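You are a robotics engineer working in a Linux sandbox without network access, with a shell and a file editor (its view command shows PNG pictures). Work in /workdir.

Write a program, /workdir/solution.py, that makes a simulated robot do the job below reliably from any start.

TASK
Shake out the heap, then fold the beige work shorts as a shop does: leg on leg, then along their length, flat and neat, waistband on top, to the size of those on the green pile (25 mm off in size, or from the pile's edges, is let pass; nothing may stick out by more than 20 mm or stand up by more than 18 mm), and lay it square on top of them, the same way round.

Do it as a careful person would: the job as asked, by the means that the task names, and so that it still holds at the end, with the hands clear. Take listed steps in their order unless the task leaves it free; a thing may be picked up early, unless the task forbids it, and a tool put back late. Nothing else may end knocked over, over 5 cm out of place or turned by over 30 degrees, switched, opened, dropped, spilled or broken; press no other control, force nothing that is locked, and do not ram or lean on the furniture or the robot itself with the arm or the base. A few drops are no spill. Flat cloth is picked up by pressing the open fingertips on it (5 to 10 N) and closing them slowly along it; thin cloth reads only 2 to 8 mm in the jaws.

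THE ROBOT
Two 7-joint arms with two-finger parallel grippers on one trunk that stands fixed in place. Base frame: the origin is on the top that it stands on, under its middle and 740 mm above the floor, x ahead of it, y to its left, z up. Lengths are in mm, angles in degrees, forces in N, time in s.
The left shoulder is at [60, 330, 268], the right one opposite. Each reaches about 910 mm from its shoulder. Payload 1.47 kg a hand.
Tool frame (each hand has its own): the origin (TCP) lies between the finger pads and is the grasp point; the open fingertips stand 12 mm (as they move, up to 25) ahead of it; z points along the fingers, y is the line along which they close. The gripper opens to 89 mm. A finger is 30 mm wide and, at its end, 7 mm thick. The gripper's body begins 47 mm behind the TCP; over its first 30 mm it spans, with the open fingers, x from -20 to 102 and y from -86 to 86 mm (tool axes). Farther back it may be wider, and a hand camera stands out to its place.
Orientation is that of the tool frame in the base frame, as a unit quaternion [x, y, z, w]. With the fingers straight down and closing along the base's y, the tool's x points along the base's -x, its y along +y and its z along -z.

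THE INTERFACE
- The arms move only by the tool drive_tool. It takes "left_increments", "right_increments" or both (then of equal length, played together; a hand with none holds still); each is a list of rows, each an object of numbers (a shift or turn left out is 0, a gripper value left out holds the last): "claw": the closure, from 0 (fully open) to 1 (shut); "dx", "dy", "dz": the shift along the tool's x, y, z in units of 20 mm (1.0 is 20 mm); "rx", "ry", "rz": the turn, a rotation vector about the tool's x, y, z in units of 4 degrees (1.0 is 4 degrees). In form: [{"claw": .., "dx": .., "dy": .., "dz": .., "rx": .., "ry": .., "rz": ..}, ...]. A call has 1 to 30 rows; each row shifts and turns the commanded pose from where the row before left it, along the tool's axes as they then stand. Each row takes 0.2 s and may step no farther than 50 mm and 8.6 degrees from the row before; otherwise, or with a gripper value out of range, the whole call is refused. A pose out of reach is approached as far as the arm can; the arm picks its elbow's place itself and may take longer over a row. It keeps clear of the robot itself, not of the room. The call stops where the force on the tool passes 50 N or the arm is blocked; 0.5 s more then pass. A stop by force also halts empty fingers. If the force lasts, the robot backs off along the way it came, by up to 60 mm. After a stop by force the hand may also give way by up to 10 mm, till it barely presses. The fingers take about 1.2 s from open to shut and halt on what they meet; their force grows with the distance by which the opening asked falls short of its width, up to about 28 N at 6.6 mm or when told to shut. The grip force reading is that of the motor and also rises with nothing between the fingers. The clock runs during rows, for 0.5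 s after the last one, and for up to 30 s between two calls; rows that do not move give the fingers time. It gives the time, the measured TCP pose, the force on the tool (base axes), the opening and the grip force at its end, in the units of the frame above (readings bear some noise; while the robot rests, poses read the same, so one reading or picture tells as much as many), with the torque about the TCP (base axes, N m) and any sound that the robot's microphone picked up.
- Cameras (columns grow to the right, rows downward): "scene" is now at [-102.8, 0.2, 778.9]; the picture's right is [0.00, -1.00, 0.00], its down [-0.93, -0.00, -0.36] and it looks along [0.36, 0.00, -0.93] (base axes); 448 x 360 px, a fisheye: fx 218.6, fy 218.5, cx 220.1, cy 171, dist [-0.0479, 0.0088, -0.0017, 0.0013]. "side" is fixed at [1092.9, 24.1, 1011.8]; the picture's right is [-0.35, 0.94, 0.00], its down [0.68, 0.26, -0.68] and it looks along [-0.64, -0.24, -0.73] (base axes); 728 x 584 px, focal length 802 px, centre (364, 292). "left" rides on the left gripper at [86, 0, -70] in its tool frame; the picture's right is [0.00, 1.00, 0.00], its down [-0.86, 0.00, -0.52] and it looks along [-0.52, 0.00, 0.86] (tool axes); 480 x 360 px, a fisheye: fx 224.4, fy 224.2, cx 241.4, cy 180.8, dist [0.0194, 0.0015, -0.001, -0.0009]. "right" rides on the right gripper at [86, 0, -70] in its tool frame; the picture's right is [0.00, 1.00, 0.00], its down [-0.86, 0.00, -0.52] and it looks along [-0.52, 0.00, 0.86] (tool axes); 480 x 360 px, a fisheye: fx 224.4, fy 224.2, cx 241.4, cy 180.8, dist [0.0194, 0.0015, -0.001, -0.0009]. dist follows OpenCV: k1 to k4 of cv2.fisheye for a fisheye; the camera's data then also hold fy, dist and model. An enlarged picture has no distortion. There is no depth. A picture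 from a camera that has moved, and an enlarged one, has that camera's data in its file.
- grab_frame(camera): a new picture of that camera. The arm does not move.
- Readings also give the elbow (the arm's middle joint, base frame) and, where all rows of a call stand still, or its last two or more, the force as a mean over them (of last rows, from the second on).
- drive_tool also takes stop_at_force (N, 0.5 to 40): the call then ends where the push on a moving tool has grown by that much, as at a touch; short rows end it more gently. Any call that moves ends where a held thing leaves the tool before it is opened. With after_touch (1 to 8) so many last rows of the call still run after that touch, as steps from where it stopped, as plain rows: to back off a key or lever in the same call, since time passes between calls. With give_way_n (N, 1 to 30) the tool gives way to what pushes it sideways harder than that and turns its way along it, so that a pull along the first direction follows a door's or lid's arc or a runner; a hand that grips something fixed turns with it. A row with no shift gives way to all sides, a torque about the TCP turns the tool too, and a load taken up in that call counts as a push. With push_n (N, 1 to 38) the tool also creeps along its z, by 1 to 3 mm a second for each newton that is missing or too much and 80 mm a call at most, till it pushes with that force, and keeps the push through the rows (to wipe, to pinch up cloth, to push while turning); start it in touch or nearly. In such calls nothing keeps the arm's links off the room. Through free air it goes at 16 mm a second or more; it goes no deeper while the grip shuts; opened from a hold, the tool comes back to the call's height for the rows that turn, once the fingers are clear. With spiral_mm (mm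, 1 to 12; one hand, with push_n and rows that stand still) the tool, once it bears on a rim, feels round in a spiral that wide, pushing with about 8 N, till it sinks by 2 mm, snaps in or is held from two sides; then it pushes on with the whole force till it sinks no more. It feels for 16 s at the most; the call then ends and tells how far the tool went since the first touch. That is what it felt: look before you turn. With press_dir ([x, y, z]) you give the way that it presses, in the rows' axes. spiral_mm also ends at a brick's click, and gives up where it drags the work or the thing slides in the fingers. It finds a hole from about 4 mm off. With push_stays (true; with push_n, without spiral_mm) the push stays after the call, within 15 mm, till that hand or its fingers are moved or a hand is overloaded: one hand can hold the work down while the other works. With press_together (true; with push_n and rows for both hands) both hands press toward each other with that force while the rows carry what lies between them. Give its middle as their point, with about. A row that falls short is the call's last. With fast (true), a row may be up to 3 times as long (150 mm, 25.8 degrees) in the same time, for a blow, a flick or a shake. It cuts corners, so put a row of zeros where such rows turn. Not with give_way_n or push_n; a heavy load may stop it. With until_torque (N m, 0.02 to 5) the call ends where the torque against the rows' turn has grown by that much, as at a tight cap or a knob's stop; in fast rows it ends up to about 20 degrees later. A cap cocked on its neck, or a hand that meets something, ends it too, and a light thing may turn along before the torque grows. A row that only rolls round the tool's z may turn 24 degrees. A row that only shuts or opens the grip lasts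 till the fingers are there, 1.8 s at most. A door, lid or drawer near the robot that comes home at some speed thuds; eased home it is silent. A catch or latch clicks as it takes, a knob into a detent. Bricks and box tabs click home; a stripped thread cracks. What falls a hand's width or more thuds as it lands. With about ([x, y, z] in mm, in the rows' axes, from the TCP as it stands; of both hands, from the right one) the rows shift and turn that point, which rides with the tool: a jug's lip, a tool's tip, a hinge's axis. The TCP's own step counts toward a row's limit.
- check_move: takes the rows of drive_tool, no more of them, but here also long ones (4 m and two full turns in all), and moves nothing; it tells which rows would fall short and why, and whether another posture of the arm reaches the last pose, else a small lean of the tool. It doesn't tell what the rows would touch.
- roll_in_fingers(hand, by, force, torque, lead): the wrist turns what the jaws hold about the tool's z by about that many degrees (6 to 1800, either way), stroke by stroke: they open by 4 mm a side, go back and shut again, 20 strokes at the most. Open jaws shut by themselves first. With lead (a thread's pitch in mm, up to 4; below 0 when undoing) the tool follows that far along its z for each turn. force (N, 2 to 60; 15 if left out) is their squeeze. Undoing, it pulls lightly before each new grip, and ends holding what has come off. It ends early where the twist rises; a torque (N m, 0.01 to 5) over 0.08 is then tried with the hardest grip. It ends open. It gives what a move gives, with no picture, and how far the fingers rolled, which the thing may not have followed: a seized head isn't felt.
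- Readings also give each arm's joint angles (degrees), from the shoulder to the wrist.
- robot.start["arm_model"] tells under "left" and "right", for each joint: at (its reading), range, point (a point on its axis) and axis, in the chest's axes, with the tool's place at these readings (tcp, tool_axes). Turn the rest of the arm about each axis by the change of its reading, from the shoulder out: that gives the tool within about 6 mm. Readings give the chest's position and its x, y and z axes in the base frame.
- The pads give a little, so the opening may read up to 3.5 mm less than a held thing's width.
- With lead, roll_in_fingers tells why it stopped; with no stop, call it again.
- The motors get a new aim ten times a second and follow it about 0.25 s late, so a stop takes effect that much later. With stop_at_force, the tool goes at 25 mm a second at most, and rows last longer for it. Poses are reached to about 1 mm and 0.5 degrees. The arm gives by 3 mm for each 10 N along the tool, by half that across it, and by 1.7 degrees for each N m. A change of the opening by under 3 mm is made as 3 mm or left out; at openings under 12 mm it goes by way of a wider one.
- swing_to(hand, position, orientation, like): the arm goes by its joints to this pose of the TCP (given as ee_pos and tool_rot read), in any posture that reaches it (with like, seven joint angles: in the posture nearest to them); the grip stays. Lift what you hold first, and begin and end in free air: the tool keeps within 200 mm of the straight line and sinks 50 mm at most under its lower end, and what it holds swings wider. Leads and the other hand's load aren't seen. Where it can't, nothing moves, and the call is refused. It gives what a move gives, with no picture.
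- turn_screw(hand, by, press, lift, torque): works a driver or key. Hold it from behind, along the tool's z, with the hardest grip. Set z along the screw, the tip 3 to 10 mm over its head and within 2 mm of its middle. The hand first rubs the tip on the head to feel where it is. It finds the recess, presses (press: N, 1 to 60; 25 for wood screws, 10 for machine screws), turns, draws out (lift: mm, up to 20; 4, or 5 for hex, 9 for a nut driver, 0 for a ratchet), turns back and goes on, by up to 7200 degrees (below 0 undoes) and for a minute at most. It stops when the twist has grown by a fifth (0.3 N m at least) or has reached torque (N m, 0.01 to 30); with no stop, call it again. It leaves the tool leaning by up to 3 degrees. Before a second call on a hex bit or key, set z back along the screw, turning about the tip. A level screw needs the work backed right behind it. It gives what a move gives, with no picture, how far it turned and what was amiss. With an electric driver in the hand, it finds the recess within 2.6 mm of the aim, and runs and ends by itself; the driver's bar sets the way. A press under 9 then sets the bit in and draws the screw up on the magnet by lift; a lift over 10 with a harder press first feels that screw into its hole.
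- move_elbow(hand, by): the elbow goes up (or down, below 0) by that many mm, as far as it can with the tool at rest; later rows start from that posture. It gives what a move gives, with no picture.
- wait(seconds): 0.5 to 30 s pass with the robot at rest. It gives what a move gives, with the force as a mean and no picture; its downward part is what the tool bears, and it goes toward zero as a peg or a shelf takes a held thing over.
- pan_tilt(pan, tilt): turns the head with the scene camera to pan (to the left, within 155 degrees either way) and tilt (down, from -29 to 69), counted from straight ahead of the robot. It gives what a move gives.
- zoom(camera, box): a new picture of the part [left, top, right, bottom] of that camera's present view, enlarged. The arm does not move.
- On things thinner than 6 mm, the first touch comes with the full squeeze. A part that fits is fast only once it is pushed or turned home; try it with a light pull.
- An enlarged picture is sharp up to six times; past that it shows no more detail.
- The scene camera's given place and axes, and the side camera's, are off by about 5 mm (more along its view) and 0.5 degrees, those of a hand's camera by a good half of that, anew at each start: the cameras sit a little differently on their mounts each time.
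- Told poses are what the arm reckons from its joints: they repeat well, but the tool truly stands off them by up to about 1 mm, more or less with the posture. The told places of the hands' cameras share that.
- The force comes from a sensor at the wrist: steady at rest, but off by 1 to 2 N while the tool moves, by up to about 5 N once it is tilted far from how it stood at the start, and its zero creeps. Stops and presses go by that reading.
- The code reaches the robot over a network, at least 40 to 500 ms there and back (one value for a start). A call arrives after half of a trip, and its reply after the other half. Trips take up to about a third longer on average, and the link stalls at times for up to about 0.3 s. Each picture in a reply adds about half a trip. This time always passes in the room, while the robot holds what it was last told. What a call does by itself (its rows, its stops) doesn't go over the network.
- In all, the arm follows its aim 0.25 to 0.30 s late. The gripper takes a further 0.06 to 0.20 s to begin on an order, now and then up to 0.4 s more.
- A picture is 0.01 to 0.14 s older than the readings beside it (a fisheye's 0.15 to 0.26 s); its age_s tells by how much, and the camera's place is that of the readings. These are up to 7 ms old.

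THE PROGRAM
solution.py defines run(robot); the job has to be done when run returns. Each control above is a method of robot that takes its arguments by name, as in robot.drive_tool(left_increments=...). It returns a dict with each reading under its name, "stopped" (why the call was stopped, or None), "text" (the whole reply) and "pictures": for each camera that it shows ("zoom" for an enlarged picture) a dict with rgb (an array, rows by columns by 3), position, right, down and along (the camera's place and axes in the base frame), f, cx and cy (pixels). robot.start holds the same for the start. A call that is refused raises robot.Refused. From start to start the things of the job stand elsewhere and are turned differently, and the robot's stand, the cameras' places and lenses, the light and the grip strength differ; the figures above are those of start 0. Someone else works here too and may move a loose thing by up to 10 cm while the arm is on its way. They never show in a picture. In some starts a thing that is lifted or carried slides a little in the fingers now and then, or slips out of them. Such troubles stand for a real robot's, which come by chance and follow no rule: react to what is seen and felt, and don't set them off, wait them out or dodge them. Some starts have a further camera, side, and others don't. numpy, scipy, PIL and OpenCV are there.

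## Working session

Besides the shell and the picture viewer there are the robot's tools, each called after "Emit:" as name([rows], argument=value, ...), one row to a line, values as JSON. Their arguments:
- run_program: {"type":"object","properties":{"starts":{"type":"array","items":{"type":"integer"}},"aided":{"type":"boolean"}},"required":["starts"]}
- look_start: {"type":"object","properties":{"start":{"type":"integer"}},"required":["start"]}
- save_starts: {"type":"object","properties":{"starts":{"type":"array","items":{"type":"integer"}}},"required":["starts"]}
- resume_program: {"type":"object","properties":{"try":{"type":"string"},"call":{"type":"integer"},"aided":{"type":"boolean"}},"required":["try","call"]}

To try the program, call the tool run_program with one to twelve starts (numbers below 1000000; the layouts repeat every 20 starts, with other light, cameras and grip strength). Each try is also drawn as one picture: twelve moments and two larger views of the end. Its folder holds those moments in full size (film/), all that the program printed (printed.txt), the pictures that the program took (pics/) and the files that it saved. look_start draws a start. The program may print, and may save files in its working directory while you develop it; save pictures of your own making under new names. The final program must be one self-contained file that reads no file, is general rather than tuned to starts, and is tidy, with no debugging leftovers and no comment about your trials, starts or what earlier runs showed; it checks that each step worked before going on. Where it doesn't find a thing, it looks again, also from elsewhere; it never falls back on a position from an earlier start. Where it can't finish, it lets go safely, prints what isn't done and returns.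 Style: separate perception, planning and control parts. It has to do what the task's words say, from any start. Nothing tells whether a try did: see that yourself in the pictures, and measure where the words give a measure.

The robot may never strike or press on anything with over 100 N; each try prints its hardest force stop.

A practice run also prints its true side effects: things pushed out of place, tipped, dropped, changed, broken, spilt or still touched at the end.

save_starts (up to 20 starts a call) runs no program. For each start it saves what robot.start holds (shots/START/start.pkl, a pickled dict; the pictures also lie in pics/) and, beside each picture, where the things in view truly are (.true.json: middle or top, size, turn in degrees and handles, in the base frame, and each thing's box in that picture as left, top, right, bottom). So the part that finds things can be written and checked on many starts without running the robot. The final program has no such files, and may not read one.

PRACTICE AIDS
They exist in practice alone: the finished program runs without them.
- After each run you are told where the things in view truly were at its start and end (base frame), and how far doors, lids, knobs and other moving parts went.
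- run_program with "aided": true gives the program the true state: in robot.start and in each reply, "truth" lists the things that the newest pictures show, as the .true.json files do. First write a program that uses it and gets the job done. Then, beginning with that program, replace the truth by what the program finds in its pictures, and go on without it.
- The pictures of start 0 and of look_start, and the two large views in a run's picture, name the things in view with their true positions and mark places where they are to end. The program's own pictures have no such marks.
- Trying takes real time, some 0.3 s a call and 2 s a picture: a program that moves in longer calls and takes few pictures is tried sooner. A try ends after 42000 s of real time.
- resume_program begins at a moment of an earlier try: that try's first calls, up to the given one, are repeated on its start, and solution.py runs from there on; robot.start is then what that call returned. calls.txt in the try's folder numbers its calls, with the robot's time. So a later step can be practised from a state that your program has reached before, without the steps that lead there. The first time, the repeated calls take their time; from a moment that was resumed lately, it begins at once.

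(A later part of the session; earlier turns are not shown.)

```bash
cd /workdir; cat dev/d_job.py
```

```text
# ---------------------------------------------------------------- planning

PARK = {'left': pose((330, 470), 400, 0), 'right': pose((250, -335), 850, 0, (70, 0))}
LOOKOUTS = [(445, -100), (445, 100), (480, -200), (450, 350)]
SIDE = {'left': 1, 'right': -1}
TOUCH_Z, HOVER_Z = 40., 180.
Bite = namedtuple('Bite', 'opening inset sweep tilt thickness', defaults=(0., 0., 1.))
NIP, SCOOP, PLEAT, TUFT = Bite(32., 11.), Bite(32., 10., 10., 5.), Bite(36., 24.), Bite(36., 48.)
SECOND_BITES = {NIP: SCOOP, SCOOP: PLEAT}
BAND_TURNS = (-90, 100)
FOLD_GRIP, FOLD_DEPTH = 224., 34.
SHORT, ONWARD = 8., 6.
VEER, AHEAD, MIDDLE = 13., 4., 122.
TENSION, LEAN_COST = 6., 1.
FETCH = 'drag'  # debug


def natural_yaw(hand, xy):
    return bearing(np.asarray(xy) - BASE[hand])


def viewpoint(place):
    """Where a hand's camera has this place in the middle of its picture."""
    return pose(np.asarray(place) - [110, 0], 490, 0, (15, 0))


class Grip:
    """A hand's pinch of a spot on the outline, with the jaws closing along the way into the cloth."""

    def __init__(self, hand, spot, bite=NIP, facing=None, level=0.):
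        self.hand, self.spot, self.bite, self.level = hand, spot, bite, level
        natural = natural_yaw(hand, spot.tip)
        self.yaw = near_angle(near_angle(bearing(spot.inward) + 90, natural if facing is None else facing, 180), natural)

    @property
    def xy(self):
        return self.spot.tip + self.bite.inset * self.spot.inward

    def above(self, z):
        lean = self.bite.tilt * self.spot.inward
        return reach(self.hand, self.xy - (z - 28) * np.radians(lean), z + self.level, self.yaw, lean)

    def approach(self):
        """From where the hand looks at the spot, clear of the other arm's shoulder, down to the cloth."""
        away = self.xy - BASE[other(self.hand)]
        aside = unit(away) * max(0, 250 - np.linalg.norm(away))
        return [self.above(HOVER_Z) + np.r_[aside, 0, 0, 0, 0], self.above(85), self.above(TOUCH_Z)]


def band_grip(hand, corner):
    """The grip on an end of the waistband with the hand's camera facing along the band, so that the band's way stays known."""
    return Grip(hand, corner, NIP, bearing(corner.band))


def fetching_path(grip, heap):
    """Drags a corner out of the heap to where the other hand gets at it well."""
    goal = np.array([300, -20 + 50 * SIDE[grip.hand]])
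    yaw = grip.yaw + near_angle(bearing(heap - goal) - bearing(grip.spot.inward), 0)
    return [grip.above(80), reach(grip.hand, goal - 30 * unit(goal - grip.xy), 80, yaw), reach(grip.hand, goal, TOUCH_Z, yaw)]


def trail_path(hand, start, edge, pile, band_turn):
    """Up till the shorts hang from this hand, and down along the table with the waistband turned that far from the way."""
    far, left = min(edge - 120, 520), pile.frame.origin[1]
    first, last = np.array({'left': ((far, -270), (290, min(left - 60, 210))), 'right': ((far, left - 100), (380, -345))}[hand])
    high = np.array([420, -80])
    yaw = near_angle(bearing(last - first) - band_turn * SIDE[hand], natural_yaw(hand, high))
    return [reach(hand, (start[:2] + high) / 2, max(400, start[2]), start[3]),
            reach(hand, high, 720, yaw, (25, -25 * SIDE[hand])), reach(hand, first, 700, yaw),
            *[reach(hand, first + share * (last - first), z, yaw) for share, z in ((.3, 500), (.65, 260), (1, 45))]]


def far_end_merit(corner, holder, scene):
    """How much a corner of the trailed shorts looks like the other end of the waistband that this hand pose holds."""
    offset, stitches = corner.tip - holder[:2], min(corner.stitches, 30)
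    sideways = left_of(unit(scene.points.mean(0) - holder[:2]))
    unexpected = offset @ sideways * np.sign(heading(holder[3]) @ sideways) < 20
    astray = max(0, abs(np.linalg.norm(offset) - 320) - 40)
    return stitches / 2 - (30 - stitches) * unexpected - max(0, corner.angle - 105) - astray / 2


class Spread:
    """The poses of both hands while they hold the shorts by the ends of the waistband."""

    def __init__(self, edge, pile):
        self.middle = min(-15, pile.frame.origin[1] - 305)
        waist_x = max(edge - 475, 60 + np.sqrt(max(0, 210 ** 2 - (158 + self.middle) ** 2)))
        self.hang = [(420, 560)]
        self.shake = [(490, 500), (410, 570)] * 2 + self.hang
        self.draw = [(edge + 60, 520), (edge + 50, 90), (400, 60), (waist_x, 42)]
        self.preview = self.ways(self.hang + self.shake[:1] + self.draw + [(waist_x + 10, 110)], WAIST - 20)

    def ways(self, points, span):
        return {hand: [reach(hand, (x, self.middle + side * span / 2), z, -110 * side) for x, z in points]
                for hand, side in SIDE.items()}


def turning_path(grip, frame, gap):
    """Over the frame's middle line, as a page is turned; the cloth below the hand begins `gap` off that line."""
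    along, across = frame.local(grip.xy)
    turn = near_angle(-2 * (bearing(grip.spot.inward) - frame.angle - 90), 0)
    width = -across - gap
    stations = [(-.55, .58), (0, .9), (0, .88), (.55, .52), (.85, .2), (1, 0)]
    path = []
    for i, (out, up) in enumerate(stations, 1):
        place = frame.place(along + ONWARD * i / 6, out * width + (-gap if i < 3 else gap - SHORT))
        path.append(reach(grip.hand, place, TOUCH_Z + up * (width - 15), grip.yaw + turn * i / 6))
    return path


def cross_fold_grips(lay, halved):
    """Grips on both edges of the halved shorts; the left one reaches round the edges of both legs."""
    edges = {hand: lay.frame.edge_spot(halved.rim, FOLD_GRIP, side) for hand, side in SIDE.items()}
    lower_leg = lay.frame.edge_spot(lay.scene.rim, FOLD_GRIP, 1)
    opening = np.clip((lower_leg.tip - edges['left'].tip) @ lower_leg.inward, 0, 25) + FOLD_DEPTH + 7
    both_legs = Bite(opening, inset=opening / 2 - 7, sweep=opening / 2 - 2, tilt=10., thickness=4.)
    return [Grip('right', edges['right'], SCOOP), Grip('left', edges['left'], both_legs)]


def carrying_lean(hand, pile):
    """The hands lean apart while they carry the halved shorts."""
    return {'left': -25, 'right': 6}[hand] * pile.frame.axes[1]


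def lifting_path(grip, frame, pile):
    place = frame.place(FOLD_GRIP + 10, frame.local(grip.xy)[1] - grip.bite.sweep * SIDE[grip.hand])
    return [reach(grip.hand, place, z, frame.angle, carrying_lean(grip.hand, pile) * share) for z, share in ((100, .5), (350, 1))]


def laying_path(hand, pile, span):
    """The hanging legs touch the pile first and are drawn onto it; the waist's part comes down on top of them."""
    stations = [(40, 1, 345), (40, 1, 270), (60, 1, 225), (FOLD_GRIP - 30, .1, 100), (FOLD_GRIP + AHEAD, 0, 72)]
    return [reach(hand, pile.frame.place(along, MIDDLE + VEER * share + SIDE[hand] * span / 2), z, pile.frame.angle,
                  carrying_lean(hand, pile)) for along, share, z in stations]


def patting_rows(frame, packet):
    """Rows of pats with the left fingertips over the top layer, to and fro, from the fold to the waistband."""
    near, right, far, _ = packet.extent
    rows = []
    for i, along in enumerate(np.linspace(far - 15, near + 22, 9)):
        width = np.interp(along, (near, far - 50), (160, 245))
        places = [frame.place(along, right + across) for across in np.linspace(22, width, 6 if i < 3 else 5 if i < 6 else 4)]
        rows.append([reach('left', xy, PILE_TOP + z, frame.angle) for xy in places[::(-1) ** i] for z in (64, 28, 28, 28, 64)])
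    return rows


# ---------------------------------------------------------------- the job

class Job:
    def __init__(self, robot):
        self.robot, self.arms = robot, Arms(robot)
        self.pile = self.edge = None
        self.anchor = None      # the hand that holds what is taken for an end of the waistband
        self.turns = []         # the turns of the waistband that are still to be tried with that hold
        self.ends = {}          # where the hands last let go of ends of the waistband
        self.tried = []         # corners that were no good since the shorts last moved
        self.spreads = 0        # how often the shorts were spread since they last hung from one hand

    # Looking

    def park(self, hand):
        if hand not in self.arms.holding and np.linalg.norm(self.arms.pose(hand) - PARK[hand]) > 10:
            self.arms.begin(hand, [PARK[hand]])

    def enlarge(self, hand, box):
        return self.robot.zoom(camera=hand, box=box)['pictures']['zoom']

    def look(self, hand, places, kind):
        """Looks down on these places in turn, till what is sought is in sight. Gives it and the wide picture."""
        self.park(other(hand))
        for place in places:
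            self.arms.begin(hand, [viewpoint(place)])
            self.arms.jaws({hand: 80})
            wide = self.robot.grab_frame(camera=hand)['pictures'][hand]
            try:
                return kind([wide] + [self.enlarge(hand, box) for box in tiles(wide, kind([wide]).points)]), wide
            except Setback as setback:
                missing = setback
        raise missing

    def survey(self):
        hand = 'left' if 'right' in self.arms.holding else 'right'
        scene, wide = self.look(hand, LOOKOUTS, Scene)
        self.edge = self.edge or scene.edge
        held = [self.arms.tip(hand) for hand in self.arms.holding]
        scene.corners = [corner for corner in scene.corners if corner.tip[0] < self.edge - 5
                         and all(np.linalg.norm(corner.tip - xy) > 150 for xy in held)]
        for corner in scene.corners:
            corner.examine(self.enlarge(hand, box_round(wide, corner.tip + 30 * corner.inward, 65)))
        note(self, scene, 'survey')
        return scene

    def find_pile(self, green):
        places = ([green.mean(0)] if len(green) else []) + [(450, 450), (450, 200)]
        self.pile, _ = self.look('left', places, Pile)
        log('pile', self.pile.frame.origin, self.pile.frame.angle, self.pile.extent)

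    def look_at_packet(self):
        packet, _ = self.look('left', [self.pile.points.mean(0), *LOOKOUTS], partial(Packet, self.pile))
        note(self, packet, 'packet')
        log('errors near right far left strayed', packet.errors, packet.misfit)
        return packet

    def confirm(self, grip):
        """Looks at the spot from straight above, and moves the grip to where the spot is now."""
        wide, spot = self.robot.grab_frame(camera=grip.hand)['pictures'][grip.hand], grip.spot
        scene = Scene([wide, self.enlarge(grip.hand, box_round(wide, spot.tip, 70))], 10 + grip.level)
        alike = [corner.tip for corner in scene.corners if isinstance(spot, Corner) and corner.inward @ spot.inward > .7]
        for places, most in ((alike, 25), (scene.rim, 20)):
            place = min(places, key=lambda xy: np.linalg.norm(xy - spot.tip), default=np.inf)
            if np.linalg.norm(place - spot.tip) < most:
                log('confirm', grip.hand, spot.tip, place - spot.tip, most)
                spot.tip = place
                return
        raise Setback('the shorts are not where they were')

    # Taking hold and letting go

    def take(self, grips, later):
        """Takes these grips, in postures that suit the waypoints that follow; a pinch that gets too little is tried again."""
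        arms, ways = self.arms, {grip.hand: grip.approach() + later[grip.hand] for grip in grips}
        if len(grips) == 2:
            arms.begin_both(ways)
        else:
            self.park(other(grips[0].hand))
            arms.begin(grips[0].hand, ways[grips[0].hand])
        for last in (False, False, True):
            arms.jaws({grip.hand: 70 for grip in grips})
            for grip in grips:
                self.confirm(grip)
            arms.pinch(grips)
            grips = [grip for grip in grips if grip.hand not in arms.holding
                     or not last and arms.read(grip.hand, 'width') < grip.bite.thickness]
            if not grips:
                return
            log('MISS', [(grip.hand, grip.bite, arms.read(grip.hand, 'width')) for grip in grips])
            arms.release([grip.hand for grip in grips])
            for grip in grips:
                grip.bite = SECOND_BITES.get(grip.bite, grip.bite)
            arms.move({grip.hand: grip.approach()[:1] for grip in grips})
        raise Setback('the cloth does not come up between the fingers')

    def let_go(self, hands=HANDS, z=SWING_Z):
        if self.anchor in hands:
            self.anchor = None
        self.arms.release(hands)
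        self.arms.rise(hands, z)
        self.arms.stretched = set()

    def stretch(self, direction, force):
        """Moves the left hand away from the right one till the cloth between them is taut. Gives their distance."""
        self.arms.move({'left': [self.arms.pose('left') + np.r_[200 * direction, 0, 0, 0, 0]]}, step=10, stop_at_force=force)
        return self.arms.span()

    def recover(self, keep=True):
        """After a setback one hand at most keeps its hold, and draws the shorts out on the table."""
        arms = self.arms
        with suppress(Setback):
            arms.check_hold()
        holders = sorted(arms.holding, key=lambda hand: hand != self.anchor)[:keep]
        if busy := (arms.holding | set(arms.below(HANDS, HOVER_Z + 40))) - set(holders):
            self.let_go(sorted(busy))
        arms.stretched = set()
        for hand in holders:
            self.trail(hand)
            if hand != self.anchor:
                self.let_go([hand])

    # Shaking out

    def trail(self, hand):
        """Lifts and shakes the shorts with one hand, then lays them down behind it."""
        arms, turn = self.arms, self.turns.pop(0) if self.turns else BAND_TURNS[1]
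        ways = trail_path(hand, arms.pose(hand), self.edge, self.pile, turn)
        self.tried, self.ends, self.spreads = [], {}, 0
        log('trail', hand, turn)
        self.park(other(hand))
        arms.move({hand: ways[:1]})
        arms.make_room(hand, ways[1:], 25)
        arms.move({hand: ways[1:2]})
        arms.move({hand: [ways[1] - [0, 0, 70, 0, 0, 0], ways[1]] * 2}, step=100, fast=True)
        arms.move({hand: ways[2:3]})
        arms.call('wait', seconds=.5)
        arms.move({hand: ways[3:]}, room=10)

    def fresh_corners(self, scene):
        """The corners that lie off the pile and have not been tried."""
        return [corner for corner in scene.corners if self.pile.beyond(corner.tip) > 15
                and all(np.linalg.norm(corner.tip - xy) > 25 for xy in self.tried)]

    def ease(self, grip):
        """How well a hand gets at its grip, with the other hand parked."""
        parked = self.arms.chains[other(grip.hand)].best_posture([PARK[other(grip.hand)]])[0]
        room = self.arms.foresee(grip.hand, grip.approach(), parked)[1]
        return min(room, 35) - LEAN_COST * np.linalg.norm(grip.above(TOUCH_Z)[4:])

    def was_end(self, corner):
        return any(np.linalg.norm(corner.tip - xy) < 50 for xy in self.ends.values())

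    def take_one_end(self, scene):
        """Takes the corner that is most like an end of the waistband, or fetches it for the hand of that side."""
        for corner in sorted(self.fresh_corners(scene), key=lambda corner: -corner.merit() - 20 * self.was_end(corner)):
            self.tried.append(corner.tip)
            own, helper = band_grip(corner.hand(), corner), Grip(other(corner.hand()), corner)
            log('first', own.hand, own.xy, own.yaw, bearing(corner.inward), self.ease(own), self.ease(helper))
            if self.ease(own) > 5:
                self.turns = list(BAND_TURNS[::-1] if self.spreads else BAND_TURNS)
                self.take([own], {own.hand: trail_path(own.hand, own.above(TOUCH_Z), self.edge, self.pile, self.turns[0])})
                self.anchor = own.hand
                return self.trail(own.hand)
            if self.ease(helper) > -10:
                return self.fetch(helper, scene)
        self.tried = []
        self.pull_out(scene, 0)

    def fetch(self, grip, scene):
        if FETCH == 'trail':  # debug
            grip, self.turns = band_grip(grip.hand, grip.spot), [90]  # debug
            self.take([grip], {grip.hand: trail_path(grip.hand, grip.above(TOUCH_Z), self.edge, self.pile, 90)})  # debug
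            self.trail(grip.hand)  # debug
            self.ends = {grip.hand: self.arms.tip(grip.hand)}  # debug
            return self.let_go([grip.hand])  # debug
        ways = {grip.hand: fetching_path(grip, scene.points.mean(0))}
        self.take([grip], ways)
        self.arms.move(ways, step=30)
        self.tried, self.ends = [], {grip.hand: self.arms.tip(grip.hand)}
        self.let_go([grip.hand])

    def pull_out(self, scene, level):
        """Takes the shorts by a tuft well inside their outline, and trails them over the table."""
        hand = 'left' if scene.points[:, 1].mean() > 0 else 'right'
        grip = Grip(hand, scene.thick_spot(self.pile.frame.place(0, 150) if level else (350, 0)), TUFT, level=level)
        log('pull_out', hand, grip.xy)
        self.turns = []
        self.take([grip], {hand: trail_path(hand, grip.above(TOUCH_Z), self.edge, self.pile, BAND_TURNS[1])})
        self.trail(hand)
        self.let_go([hand])

    def take_other_end(self, scene):
        """Takes the waistband's free end if the trailed shorts show it, and spreads them."""
        hand, holder = other(self.anchor), self.arms.pose(self.anchor)
        merit = partial(far_end_merit, holder=holder, scene=scene)
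        corner = max(self.fresh_corners(scene), key=merit, default=None)
        log('far ends', np.array([merit(corner) for corner in scene.corners]))
        if corner is None or merit(corner) < -18:
            if self.turns:
                return self.trail(self.anchor)
            self.tried = [holder[:2]]
            return self.let_go([self.anchor])
        corner.band_runs_to(holder[:2])
        grip = band_grip(hand, corner)
        log('second', grip.hand, grip.xy, grip.yaw, corner.hand())
        self.take([grip], {hand: [grip.above(200), *Spread(self.edge, self.pile).preview[hand]]})
        self.spread()

    def take_both_ends(self, lay):
        self.take([band_grip(hand, lay.corners[hand]) for hand in HANDS[::-1]], Spread(self.edge, self.pile).preview)
        self.anchor, self.turns = 'right', list(BAND_TURNS[::-1])
        self.spread()

    def spread(self):
        """With an end of the waistband in each hand: stretches the band, shakes, and draws the shorts onto the table."""
        arms, spread = self.arms, Spread(self.edge, self.pile)
        arms.move({hand: [reach(hand, arms.tip(hand), 200, arms.pose(hand)[3])] for hand in HANDS})
        arms.move(spread.ways(spread.hang, np.clip(arms.span(), 295, 320)))
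        for hand in HANDS:
            arms.make_room(hand, spread.preview[hand], 15)
        span = self.stretch(heading(90), TENSION) - 3
        log('span', span)
        if not WAIST - 55 < span < WAIST + 20:
            raise Setback('the hands do not hold the ends of the waistband')
        arms.move(spread.ways(spread.hang, span - 10))
        arms.move(spread.ways(spread.shake, span - 10), step=120, fast=True)
        arms.move(spread.ways(spread.draw, span), step=35)
        self.ends, self.tried, self.spreads = {hand: arms.tip(hand) for hand in HANDS}, [], self.spreads + 1
        self.let_go()

    def shake_out(self):
        """One step toward shorts that lie flat. Gives their lay once they do."""
        scene = self.survey()
        if self.pile is None:
            self.find_pile(GRID[largest(scene.colours['green'])])
        if self.anchor in self.arms.holding:
            return self.take_other_end(scene)
        if np.mean(self.pile.beyond(scene.points) < 0) > .25:
            return self.pull_out(self.look_at_packet(), PILE_TOP + 15)
        if len(self.ends) == 2 and len(scene.corners) > 1:
            lay = Lay(scene, self.ends)
            if lay.is_flat():
                return lay
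            if lay.shows_both_ends() and self.spreads < 3:
                return self.take_both_ends(lay)
        return self.take_one_end(scene)

    # Folding

    def fold_leg_on_leg(self, lay):
        """Turns the right half over onto the left one. Gives the halved shorts as they then lie."""
        frame = lay.frame
        along = min(420, frame.local(np.array([self.edge - 30, frame.origin[1] - 270]))[0])
        grips = [Grip('right', frame.edge_spot(lay.scene.rim, along, -1)), Grip('left', lay.corners['right'])]
        ways = {grip.hand: turning_path(grip, frame, {'left': 0, 'right': 25}[grip.hand]) for grip in grips}
        log('F1')
        self.arms.stretched = {'right'}
        self.take(grips, ways)
        self.anchor, self.turns, self.ends = 'left', list(BAND_TURNS), {}
        self.arms.move(ways, step=30)
        self.let_go()
        self.find_pile(self.pile.points)
        halved, _ = self.look('right', [frame.place(210, 150), *LOOKOUTS], partial(Scene, level=18))
        note(self, halved, 'half')
        if lay.halving_error(halved) > 35:
            raise Setback('the legs do not lie on each other')
        return halved

    def fold_onto_pile(self, lay, halved):
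        """Lifts the halved shorts by both ends of the second fold and draws the two hanging parts onto the pile."""
        arms, pile, grips = self.arms, self.pile, cross_fold_grips(lay, halved)
        lift = {grip.hand: lifting_path(grip, lay.frame, pile) for grip in grips}
        log('F2', [grip.spot.tip for grip in grips])
        arms.stretched = {'right'}
        self.take(grips, {hand: lift[hand] + laying_path(hand, pile, 200) for hand in HANDS})
        arms.move(lift, step=30)
        span = self.stretch(lay.frame.axes[1], 2.5) - 4
        log('span', span)
        ways = {hand: laying_path(hand, pile, span) for hand in HANDS}
        arms.move({hand: way[:1] for hand, way in ways.items()}, step=30)
        arms.move({hand: way[1:] for hand, way in ways.items()}, step=25)
        self.let_go(z=220)

    def pat_flat(self, packet):
        rows = patting_rows(self.pile.frame, packet)
        self.arms.begin('left', [rows[0][0] + [0, 0, 100, 0, 0, 0], rows[0][-2], rows[-1][1]])
        self.arms.jaws({'left': 20})
        for row in rows:
            self.arms.move({'left': row[:1]})
            for first in range(0, len(row), 15):
                try:
                    self.arms.move({'left': row[first:first + 15]})
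                except Setback:
                    log('HARD PAT')
                    self.arms.rise(['left'])
            if row is rows[2] or row is rows[5]: peek(self)  # debug
        self.arms.rise(['left'], 220)

    def checked_packet(self, most):
        packet = self.look_at_packet()
        if packet.misfit > most:
            raise Setback(f'the folded shorts are {packet.misfit:.0f} mm off the edges or the size of the pile')
        return packet

    def fold(self, lay):
        self.fold_onto_pile(lay, self.fold_leg_on_leg(lay))
        self.pat_flat(self.checked_packet(28))
        self.checked_packet(23)

    def work(self, steps=40):
        """Gives what went wrong last, or None once the job is done."""
        trouble, setbacks = 'the shorts do not come to lie flat', 0
        for _ in range(steps):
            try:
                if setbacks:
                    self.recover(keep=setbacks < 3)
                if lay := self.shake_out():
                    return self.fold(lay)
                setbacks = 0
            except Setback as setback:
                log('SETBACK', setback)
                trouble, setbacks = str(setback), setbacks + 1
        return trouble

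    def clear_away(self):
        self.anchor = None
        for step in (self.recover, partial(self.recover, keep=False), *(partial(self.park, hand) for hand in HANDS)):
            with suppress(Setback):
                step()


def run(robot):
    job = Job(robot)
    trouble = job.work()
    job.clear_away()
    if trouble:
        print(f'Not done: the shorts do not lie folded on the pile; {trouble}.')
```

```bash
cd /workdir; cat dev/a_head.py; cat dev/c_arms.py
```

```text
from collections import namedtuple
from contextlib import suppress
from functools import partial

import cv2
import numpy as np
from scipy import ndimage as ndi
from scipy.spatial.distance import cdist
from scipy.spatial.transform import Rotation as Rot

HANDS = ('left', 'right')
BASE = {'left': np.array([60., 330.]), 'right': np.array([60., -330.])}
WALL_Y = -480.
FINGERTIP = 25.
MOST_TWIST = 157.
HAND_OUTLINE = np.array([[0, 86, -60], [0, -86, -60], [115, 25, -70], [115, -25, -70]])
RADII = (50, 8)
SWIVELS = {'left': range(-32, 33, 8), 'right': range(-8, 57, 8), 'stretched': range(-32, 33, 8)}
SEEDS = {'left': [11, -25, 0, 115, 0, 90, 0], 'right': [-60, -40, 55, 110, 32, 96, 0], 'stretched': [30, 15, 0, 80, 0, 90, 0]}


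class Setback(Exception):
    """A step did not go as it should."""


class Refusal(Setback):
    """The robot would not begin a step."""


def other(hand):
    return HANDS[hand == 'left']


def unit(v):
    v = np.asarray(v, float)
    return v / (np.linalg.norm(v, axis=-1, keepdims=True) + 1e-9)


def heading(deg):
    return np.array([np.cos(np.radians(deg)), np.sin(np.radians(deg))])


def bearing(v):
    return np.degrees(np.arctan2(v[1], v[0]))


def left_of(v):
    return np.stack([-v[..., 1], v[..., 0]], -1)


def near_angle(angle, to, period=360.):
    return to + (angle - to + period / 2) % period - period / 2


def pose(xy, z, yaw, lean=(0., 0.)):
    """A hand pose. yaw: where its camera side faces; lean: where the fingers point, in degrees off the plumb line."""
    return np.array([xy[0], xy[1], z, yaw, lean[0], lean[1]], float)


def overhang(lean):
    """From the TCP to the shut fingertips, as seen from above."""
    return FINGERTIP * np.sin(np.radians(np.linalg.norm(lean))) * unit(lean)


def reach(hand, xy, z, yaw, lean=(0., 0.)):
    """The pose with the fingertips over xy, leaning to or from the shoulder as much more as the arm needs to get there."""
    out = np.asarray(xy, float) - BASE[hand]
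    given = np.dot(lean, unit(out))
    extra = np.array(sorted(np.arange(-45., 91 - given), key=abs))
    sin, cos = np.sin(np.radians(given + extra)), np.cos(np.radians(given + extra))
    wrist = np.hypot(np.linalg.norm(out) - (247 + FINGERTIP) * sin - 76 * cos, z - 268 + 247 * cos - 76 * sin)
    strain = np.maximum(0, np.maximum(wrist - 612, 200 - wrist))
    lean = lean + extra[np.argmin(strain)] * unit(out)
    return pose(xy - overhang(lean), z, np.clip(yaw, bearing(out) - MOST_TWIST, bearing(out) + MOST_TWIST), lean)


def rotation(p):
    upright = Rot.from_euler('ZY', [p[3] + 180, 180], degrees=True)
    return Rot.from_rotvec([p[5], -p[4], 0], degrees=True) * upright


def pose_of(position, quaternion, yaw_near):
    turn = Rot.from_quat(quaternion)
    finger = turn.apply([0, 0, 1])
    lean = unit(finger[:2]) * np.degrees(np.arccos(np.clip(-finger[2], -1, 1)))
    side = (Rot.from_rotvec([-lean[1], lean[0], 0], degrees=True) * turn).apply([1, 0, 0])
    return pose(position, position[2], near_angle(bearing(side), yaw_near), lean)


def sample(ways, step, turn):
    """Cuts the hands' waypoints into equally many short steps."""
    paths = {hand: [] for hand in ways}
    for i in range(1, len(next(iter(ways.values())))):
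        legs = {hand: way[i] - way[i - 1] for hand, way in ways.items()}
        n = max(max(np.linalg.norm(d[:3]) / step, (abs(d[3]) + np.linalg.norm(d[4:])) / turn) for d in legs.values())
        n = max(1, int(np.ceil(n)))
        for hand, d in legs.items():
            paths[hand] += [ways[hand][i - 1] + d * k / n for k in range(1, n + 1)]
    return paths


def gap(body, other_body):
    """How far (about mm) two arms are apart."""
    return min(cdist(own, theirs).min() - own_radius - their_radius
               for own, own_radius in zip(body, RADII) for theirs, their_radius in zip(other_body, RADII))


class Chain:
    """One arm's kinematics, to foresee where its elbow goes along a path."""

    def __init__(self, hand, start):
        model, chest = start['arm_model'][hand], np.array(start['chest position'])
        self.hand = hand
        self.points, self.axes = np.array(model['point']) + chest, unit(model['axis'])
        self.zero, self.range = np.array(model['at']), np.array(model['range'])
        self.tcp, self.tool = np.array(model['tcp']) + chest, np.array(model['tool_axes']).T

    def forward(self, q):
        turns = Rot.from_rotvec(self.axes * np.radians(q - self.zero)[:, None]).as_matrix()
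        frame, shift, points, axes = np.eye(3), np.zeros(3), [], []
        for point, axis, turn in zip(self.points, self.axes, turns):
            points.append(frame @ point + shift)
            axes.append(frame @ axis)
            shift, frame = shift + frame @ (point - turn @ point), frame @ turn
        return frame @ self.tcp + shift, frame @ self.tool, np.array(points), np.array(axes)

    def yaw_guess(self, q):
        """The hand's yaw, counted on past half a turn as the last joint is."""
        tcp, tool, _, _ = self.forward(np.r_[q[:6], 0])
        untwisted = pose_of(tcp, Rot.from_matrix(tool).as_quat(), bearing(tcp[:2] - BASE[self.hand]))
        return untwisted[3] + (q[6] if self.hand == 'left' else -q[6])

    def solve(self, q, target, rounds=3, swivel=None):
        """Least joint motion to the target, if asked with the elbow swung that far left. Gives the joints and the miss."""
        goal = rotation(target).as_matrix()
        for _ in range(rounds):
            tcp, tool, points, axes = self.forward(q)
            error = np.r_[(target[:3] - tcp) / 300, Rot.from_matrix(goal @ tool.T).as_rotvec()]
            jac = np.vstack([np.cross(axes, tcp - points).T / 300, axes.T])
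            if swivel is not None:
                line = unit(points[5] - points[1])
                left = unit(np.cross([0, 0, 1], line))
                normal = heading(-swivel) @ [left, np.cross(line, left)]
                error = np.r_[error, normal @ (points[1] - points[3]) / 600]
                jac = np.vstack([jac, np.r_[np.cross(axes[:3], points[3] - points[:3]) @ normal / 600, np.zeros(4)]])
            step = np.degrees(jac.T @ np.linalg.solve(jac @ jac.T + 1e-4 * np.eye(len(jac)), error))
            q = np.clip(q + step * min(1, 20 / (np.abs(step).max() + 1e-9)), *self.range.T)
        return q, 300 * np.linalg.norm(error[:6])

    def body(self, q):
        """Points along the arm's links, from the elbow's housing on, and round its hand."""
        tcp, tool, points, axes = self.forward(q)
        elbow, wrist = points[3], points[5]
        links = [np.linspace(elbow - 70 * axes[3], points[4], 5), np.linspace(elbow, points[4], 5), points[6],
                 np.linspace(points[1], elbow, 4), np.linspace(wrist, tcp - 110 * tool[:, 2], 3), points[1] + 125 * axes[1]]
        return np.vstack(links), tcp + HAND_OUTLINE @ tool.T

    def room(self, q):
        """How far (about mm) this posture is from the wall, the head's pole, the joints' ends and the shoulder's dead point."""
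        links, hand = self.body(q)
        ends = np.minimum(q - self.range[:, 0], self.range[:, 1] - q).min()
        dead_point = np.hypot(np.sin(np.radians(q[1])), np.cos(np.radians(q[2])))
        return min(16 + 120 * dead_point, links[:, 1].min() - 45 - WALL_Y, np.hypot(links[:11, 0], links[:11, 1]).min() - 70,
                   hand[:, 1].min() - WALL_Y - 10, links[5, 2] - 200, 8 * (ends - 3), 5 * (q[3] - 25), 5 * (q[5] + 30))

    def follow(self, q, path):
        """The postures that the arm will take along the path, and the least room among them."""
        postures, least = [q], self.room(q)
        for target in path:
            q, miss = self.solve(q, target)
            if miss > 2:
                q, miss = self.solve(q, target, 8)
            postures.append(q)
            least = min(least, self.room(q), 100 - 20 * miss)
        return postures, least

    def postures(self, target, seed):
        """Elbow-up postures that reach the target, with the elbow at different places."""
        q = np.array(SEEDS[seed], float)
        tcp, tool, _, _ = self.forward(q)
        first = pose_of(tcp, Rot.from_matrix(tool).as_quat(), 0)
        twist = np.clip(first[3] - target[3], -170, 170)
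        q[6] += twist if self.hand == 'right' else -twist
        first[3] -= twist
        swivels = SWIVELS[seed]
        for between in np.linspace(first, target, 12):
            q, _ = self.solve(q, between, 3, np.median(swivels) if seed == 'right' else None)
        return [self.solve(self.solve(q, target, 10, swivel)[0], target)[0] for swivel in swivels]

    def best_posture(self, ways, now=None, stretched=False, other_body=None):
        """The posture to begin these waypoints in, and the least room along them."""
        path = sample({self.hand: np.array([ways[0], *ways])}, 60, 15)[self.hand]
        postures, options = self.postures(ways[0], 'stretched' if stretched else self.hand), []
        if now is not None and np.linalg.norm(self.forward(now)[0] - ways[0][:3]) < 30:
            postures += [self.solve(now + [roll, 0, -roll, 0, 0, 0, 0], ways[0], 10)[0] for roll in (-40, -25, -12, 12, 25, 40)]
        for q in postures:
            room, effort = self.follow(q, path)[1], 0
            if other_body is not None:
                room = min(room, gap(self.body(q), other_body) - 20)
            if now is not None:
                room = min(room, min(self.room(k) for k in np.linspace(now, q, 8)[1:]) + 25)
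                effort = np.abs(q - now)[:3].max()
            options.append((min(room, 60) - .05 * abs(q[4]) - .08 * effort, room, q))
        _, room, q = max(options, key=lambda option: option[0])
        return q, room


def best_pair(chains, ways, stretched):
    """The postures for both arms to begin their waypoints in, so that they keep clear of each other too."""
    paths = sample({hand: np.array(way) for hand, way in ways.items()}, 70, 20)
    options = {hand: [] for hand in HANDS}
    for hand, chain in chains.items():
        for q in chain.postures(ways[hand][0], 'stretched' if hand in stretched else hand):
            postures, room = chain.follow(q, paths[hand])
            options[hand].append((q, room, [chain.body(k) for k in postures]))
    pairs = []
    for left, left_room, left_bodies in options['left']:
        for right, right_room, right_bodies in options['right']:
            rooms = np.minimum([left_room, right_room, min(map(gap, left_bodies, right_bodies)) - 35], 70)
            pairs.append((rooms.min() + .2 * rooms.sum() - .05 * abs(left[4]), {'left': left, 'right': right}, rooms))
    best = max(pairs, key=lambda pair: pair[0])
    log('pair_room', best[2], best[1])
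    return best[1]


# ---------------------------------------------------------------- control

SWING_Z = 150.


class Arms:
    def __init__(self, robot):
        self.robot, self.state = robot, robot.start
        self.chains = {hand: Chain(hand, robot.start) for hand in HANDS}
        self.holding, self.stretched = set(), set()

    def read(self, hand, name):
        return np.array(self.state[f'{hand}_{name}'], float)

    def pose(self, hand, yaw_near=None):
        if yaw_near is None:
            yaw_near = self.chains[hand].yaw_guess(self.read(hand, 'joint angles'))
        return pose_of(self.read(hand, 'ee_pos'), self.read(hand, 'tool_rot'), yaw_near)

    def tip(self, hand):
        now = self.pose(hand)
        return now[:2] + overhang(now[4:])

    def span(self):
        return np.linalg.norm(self.tip('left') - self.tip('right'))

    def call(self, name, **arguments):
        try:
            self.state = getattr(self.robot, name)(**arguments)
        except self.robot.Refused as refusal:
            raise Refusal(f'{name} was refused: {refusal}')
        return self.state['stopped']

    def check_hold(self):
        empty = {hand for hand in self.holding if self.read(hand, 'width') < .6}
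        if empty:
            self.holding -= empty
            raise Setback(f'the {min(empty)} hand has lost the shorts')

    def rows(self, hand, path):
        place, turn, rows = self.read(hand, 'ee_pos'), Rot.from_quat(self.read(hand, 'tool_rot')), []
        for target in path:
            shift = turn.inv().apply(target[:3] - place) / 20
            spin = (turn.inv() * rotation(target)).as_rotvec(degrees=True) / 4
            rows.append(dict(zip(('dx', 'dy', 'dz', 'rx', 'ry', 'rz'), map(float, (*shift, *spin)))))
            place, turn = target[:3], rotation(target)
        return rows

    def move(self, goals, step=45., room=2., **options):
        """Straight legs through each hand's waypoints, played together. True if a touch that was asked for ended it."""
        paths = sample({hand: np.vstack([self.pose(hand), ways]) for hand, ways in goals.items()}, step, 8)
        for first in range(0, len(next(iter(paths.values()))), 30):
            parts = {hand: path[first:first + 30] for hand, path in paths.items()}
            for hand, part in parts.items():
                self.make_room(hand, part, room)
            rows = {f'{hand}_increments': self.rows(hand, part) for hand, part in parts.items()}
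            stopped = self.call('drive_tool', **rows, **options)
            self.check_hold()
            if stopped and 'stop_at_force' in options and 'as was asked' in stopped:
                return True
            if stopped:
                raise Setback(stopped)
            for hand, part in parts.items():
                if np.linalg.norm(part[-1][:3] - self.read(hand, 'ee_pos')) > 15:
                    raise Setback(f'the {hand} arm fell short')
        return False

    def make_room(self, hand, path, wanted):
        """Takes another posture first, if high enough for that, where the present one lacks room along this path."""
        chain, joints = self.chains[hand], self.read(hand, 'joint angles')
        room = chain.follow(joints, sample({hand: np.array([self.pose(hand), *path])}, 45, 10)[hand])[1]
        if room < min(wanted, chain.room(joints) - 5):
            ways = [self.pose(hand), *path]
            better = self.foresee(hand, ways)[1]
            log('make_room', hand, room, better)
            if better > max(room + 10, -10) and ways[0][2] > SWING_Z:
                with suppress(Refusal):
                    return self.swing(hand, ways)
            if room < -10:
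                raise Setback(f'the {hand} arm has no room for its move')

    def foresee(self, hand, ways, others_joints=None):
        """The posture to begin these waypoints in and the least room along them, with the other arm at rest."""
        if others_joints is None:
            others_joints = self.read(other(hand), 'joint angles')
        body = self.chains[other(hand)].body(others_joints)
        return self.chains[hand].best_posture(ways, self.read(hand, 'joint angles'), hand in self.stretched, body)

    def swing(self, hand, ways, joints=None):
        if joints is None:
            joints, _ = self.foresee(hand, ways)
        stopped = self.call('swing_to', hand=hand, position=ways[0][:3].tolist(),
                            orientation=rotation(ways[0]).as_quat().tolist(), like=joints.tolist())
        if stopped:
            raise Setback(stopped)
        self.check_hold()

    def begin(self, hand, ways, joints=None):
        """Goes through free air to the first waypoint, in the posture that suits all of them."""
        self.rise([hand])
        try:
            self.swing(hand, ways, joints)
        except Refusal:
            log('refused', hand, ways[0])
            middle = (self.pose(hand) + ways[0]) / 2
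            out = middle[:2] - BASE[hand]
            self.swing(hand, [reach(hand, BASE[hand] + unit(out) * max(np.linalg.norm(out), 430), 380, middle[3])])
            try:
                self.swing(hand, ways, joints)
            except Refusal:
                self.move({hand: ways[:1]}, room=15)

    def begin_both(self, ways):
        postures = best_pair(self.chains, ways, self.stretched)
        for hand in HANDS[::-1]:
            self.begin(hand, ways[hand], postures[hand])

    def jaws(self, openings):
        self.call('drive_tool', **{f'{hand}_increments': [{'claw': float(1 - mm / 89)}] for hand, mm in openings.items()})

    def pinch(self, grips, force=7):
        """Presses the open fingertips on the cloth and closes them along it."""
        self.jaws({grip.hand: grip.bite.opening for grip in grips})
        self.move({grip.hand: grip.approach()[1:] for grip in grips})
        rows = {}
        for grip in grips:
            opening, sweep = grip.bite.opening, grip.bite.sweep
            shift = sweep * np.sign(grip.spot.inward @ heading(grip.yaw - 90)) / 160
            closing = [{'claw': float(1 - mm / 89), 'dy': float(shift)} for mm in np.linspace(opening, 12, 9)[1:]]
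            rows[f'{grip.hand}_increments'] = [{'claw': 1 - opening / 89}] * 4 + closing + [{'claw': 1.}]
        self.call('drive_tool', push_n=force, **rows)
        self.move({grip.hand: [self.pose(grip.hand) + [0, 0, 8, 0, 0, 0]] for grip in grips})
        hands = [grip.hand for grip in grips]
        self.tighten(hands)
        self.holding |= {hand for hand in hands if self.read(hand, 'width') > 1}

    def tighten(self, hands):
        """Jaws that have halted before their full squeeze are eased and shut again."""
        for _ in range(3):
            weak = [hand for hand in hands if self.read(hand, 'grasp_force') < 14]
            if not weak:
                return
            self.jaws({hand: self.read(hand, 'width') + 3 for hand in weak})
            self.jaws({hand: 0 for hand in weak})

    def release(self, hands, opening=40):
        """Opens the jaws and draws the fingers back out of the cloth."""
        self.holding -= set(hands)
        self.jaws({hand: opening for hand in hands})
        if low := self.below(hands, SWING_Z):
            self.move({hand: [p - np.r_[rotation(p).apply([0, 0, 70]), 0, 0, 0]] for hand, p in low.items()}, 20, -np.inf)

    def rise(self, hands, z=SWING_Z):
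        if low := self.below(hands, z - 10):
            self.move({hand: [reach(hand, p[:2], z, p[3])] for hand, p in low.items()}, room=-np.inf)

    def below(self, hands, z):
        return {hand: self.pose(hand) for hand in hands if self.pose(hand)[2] < z}
```

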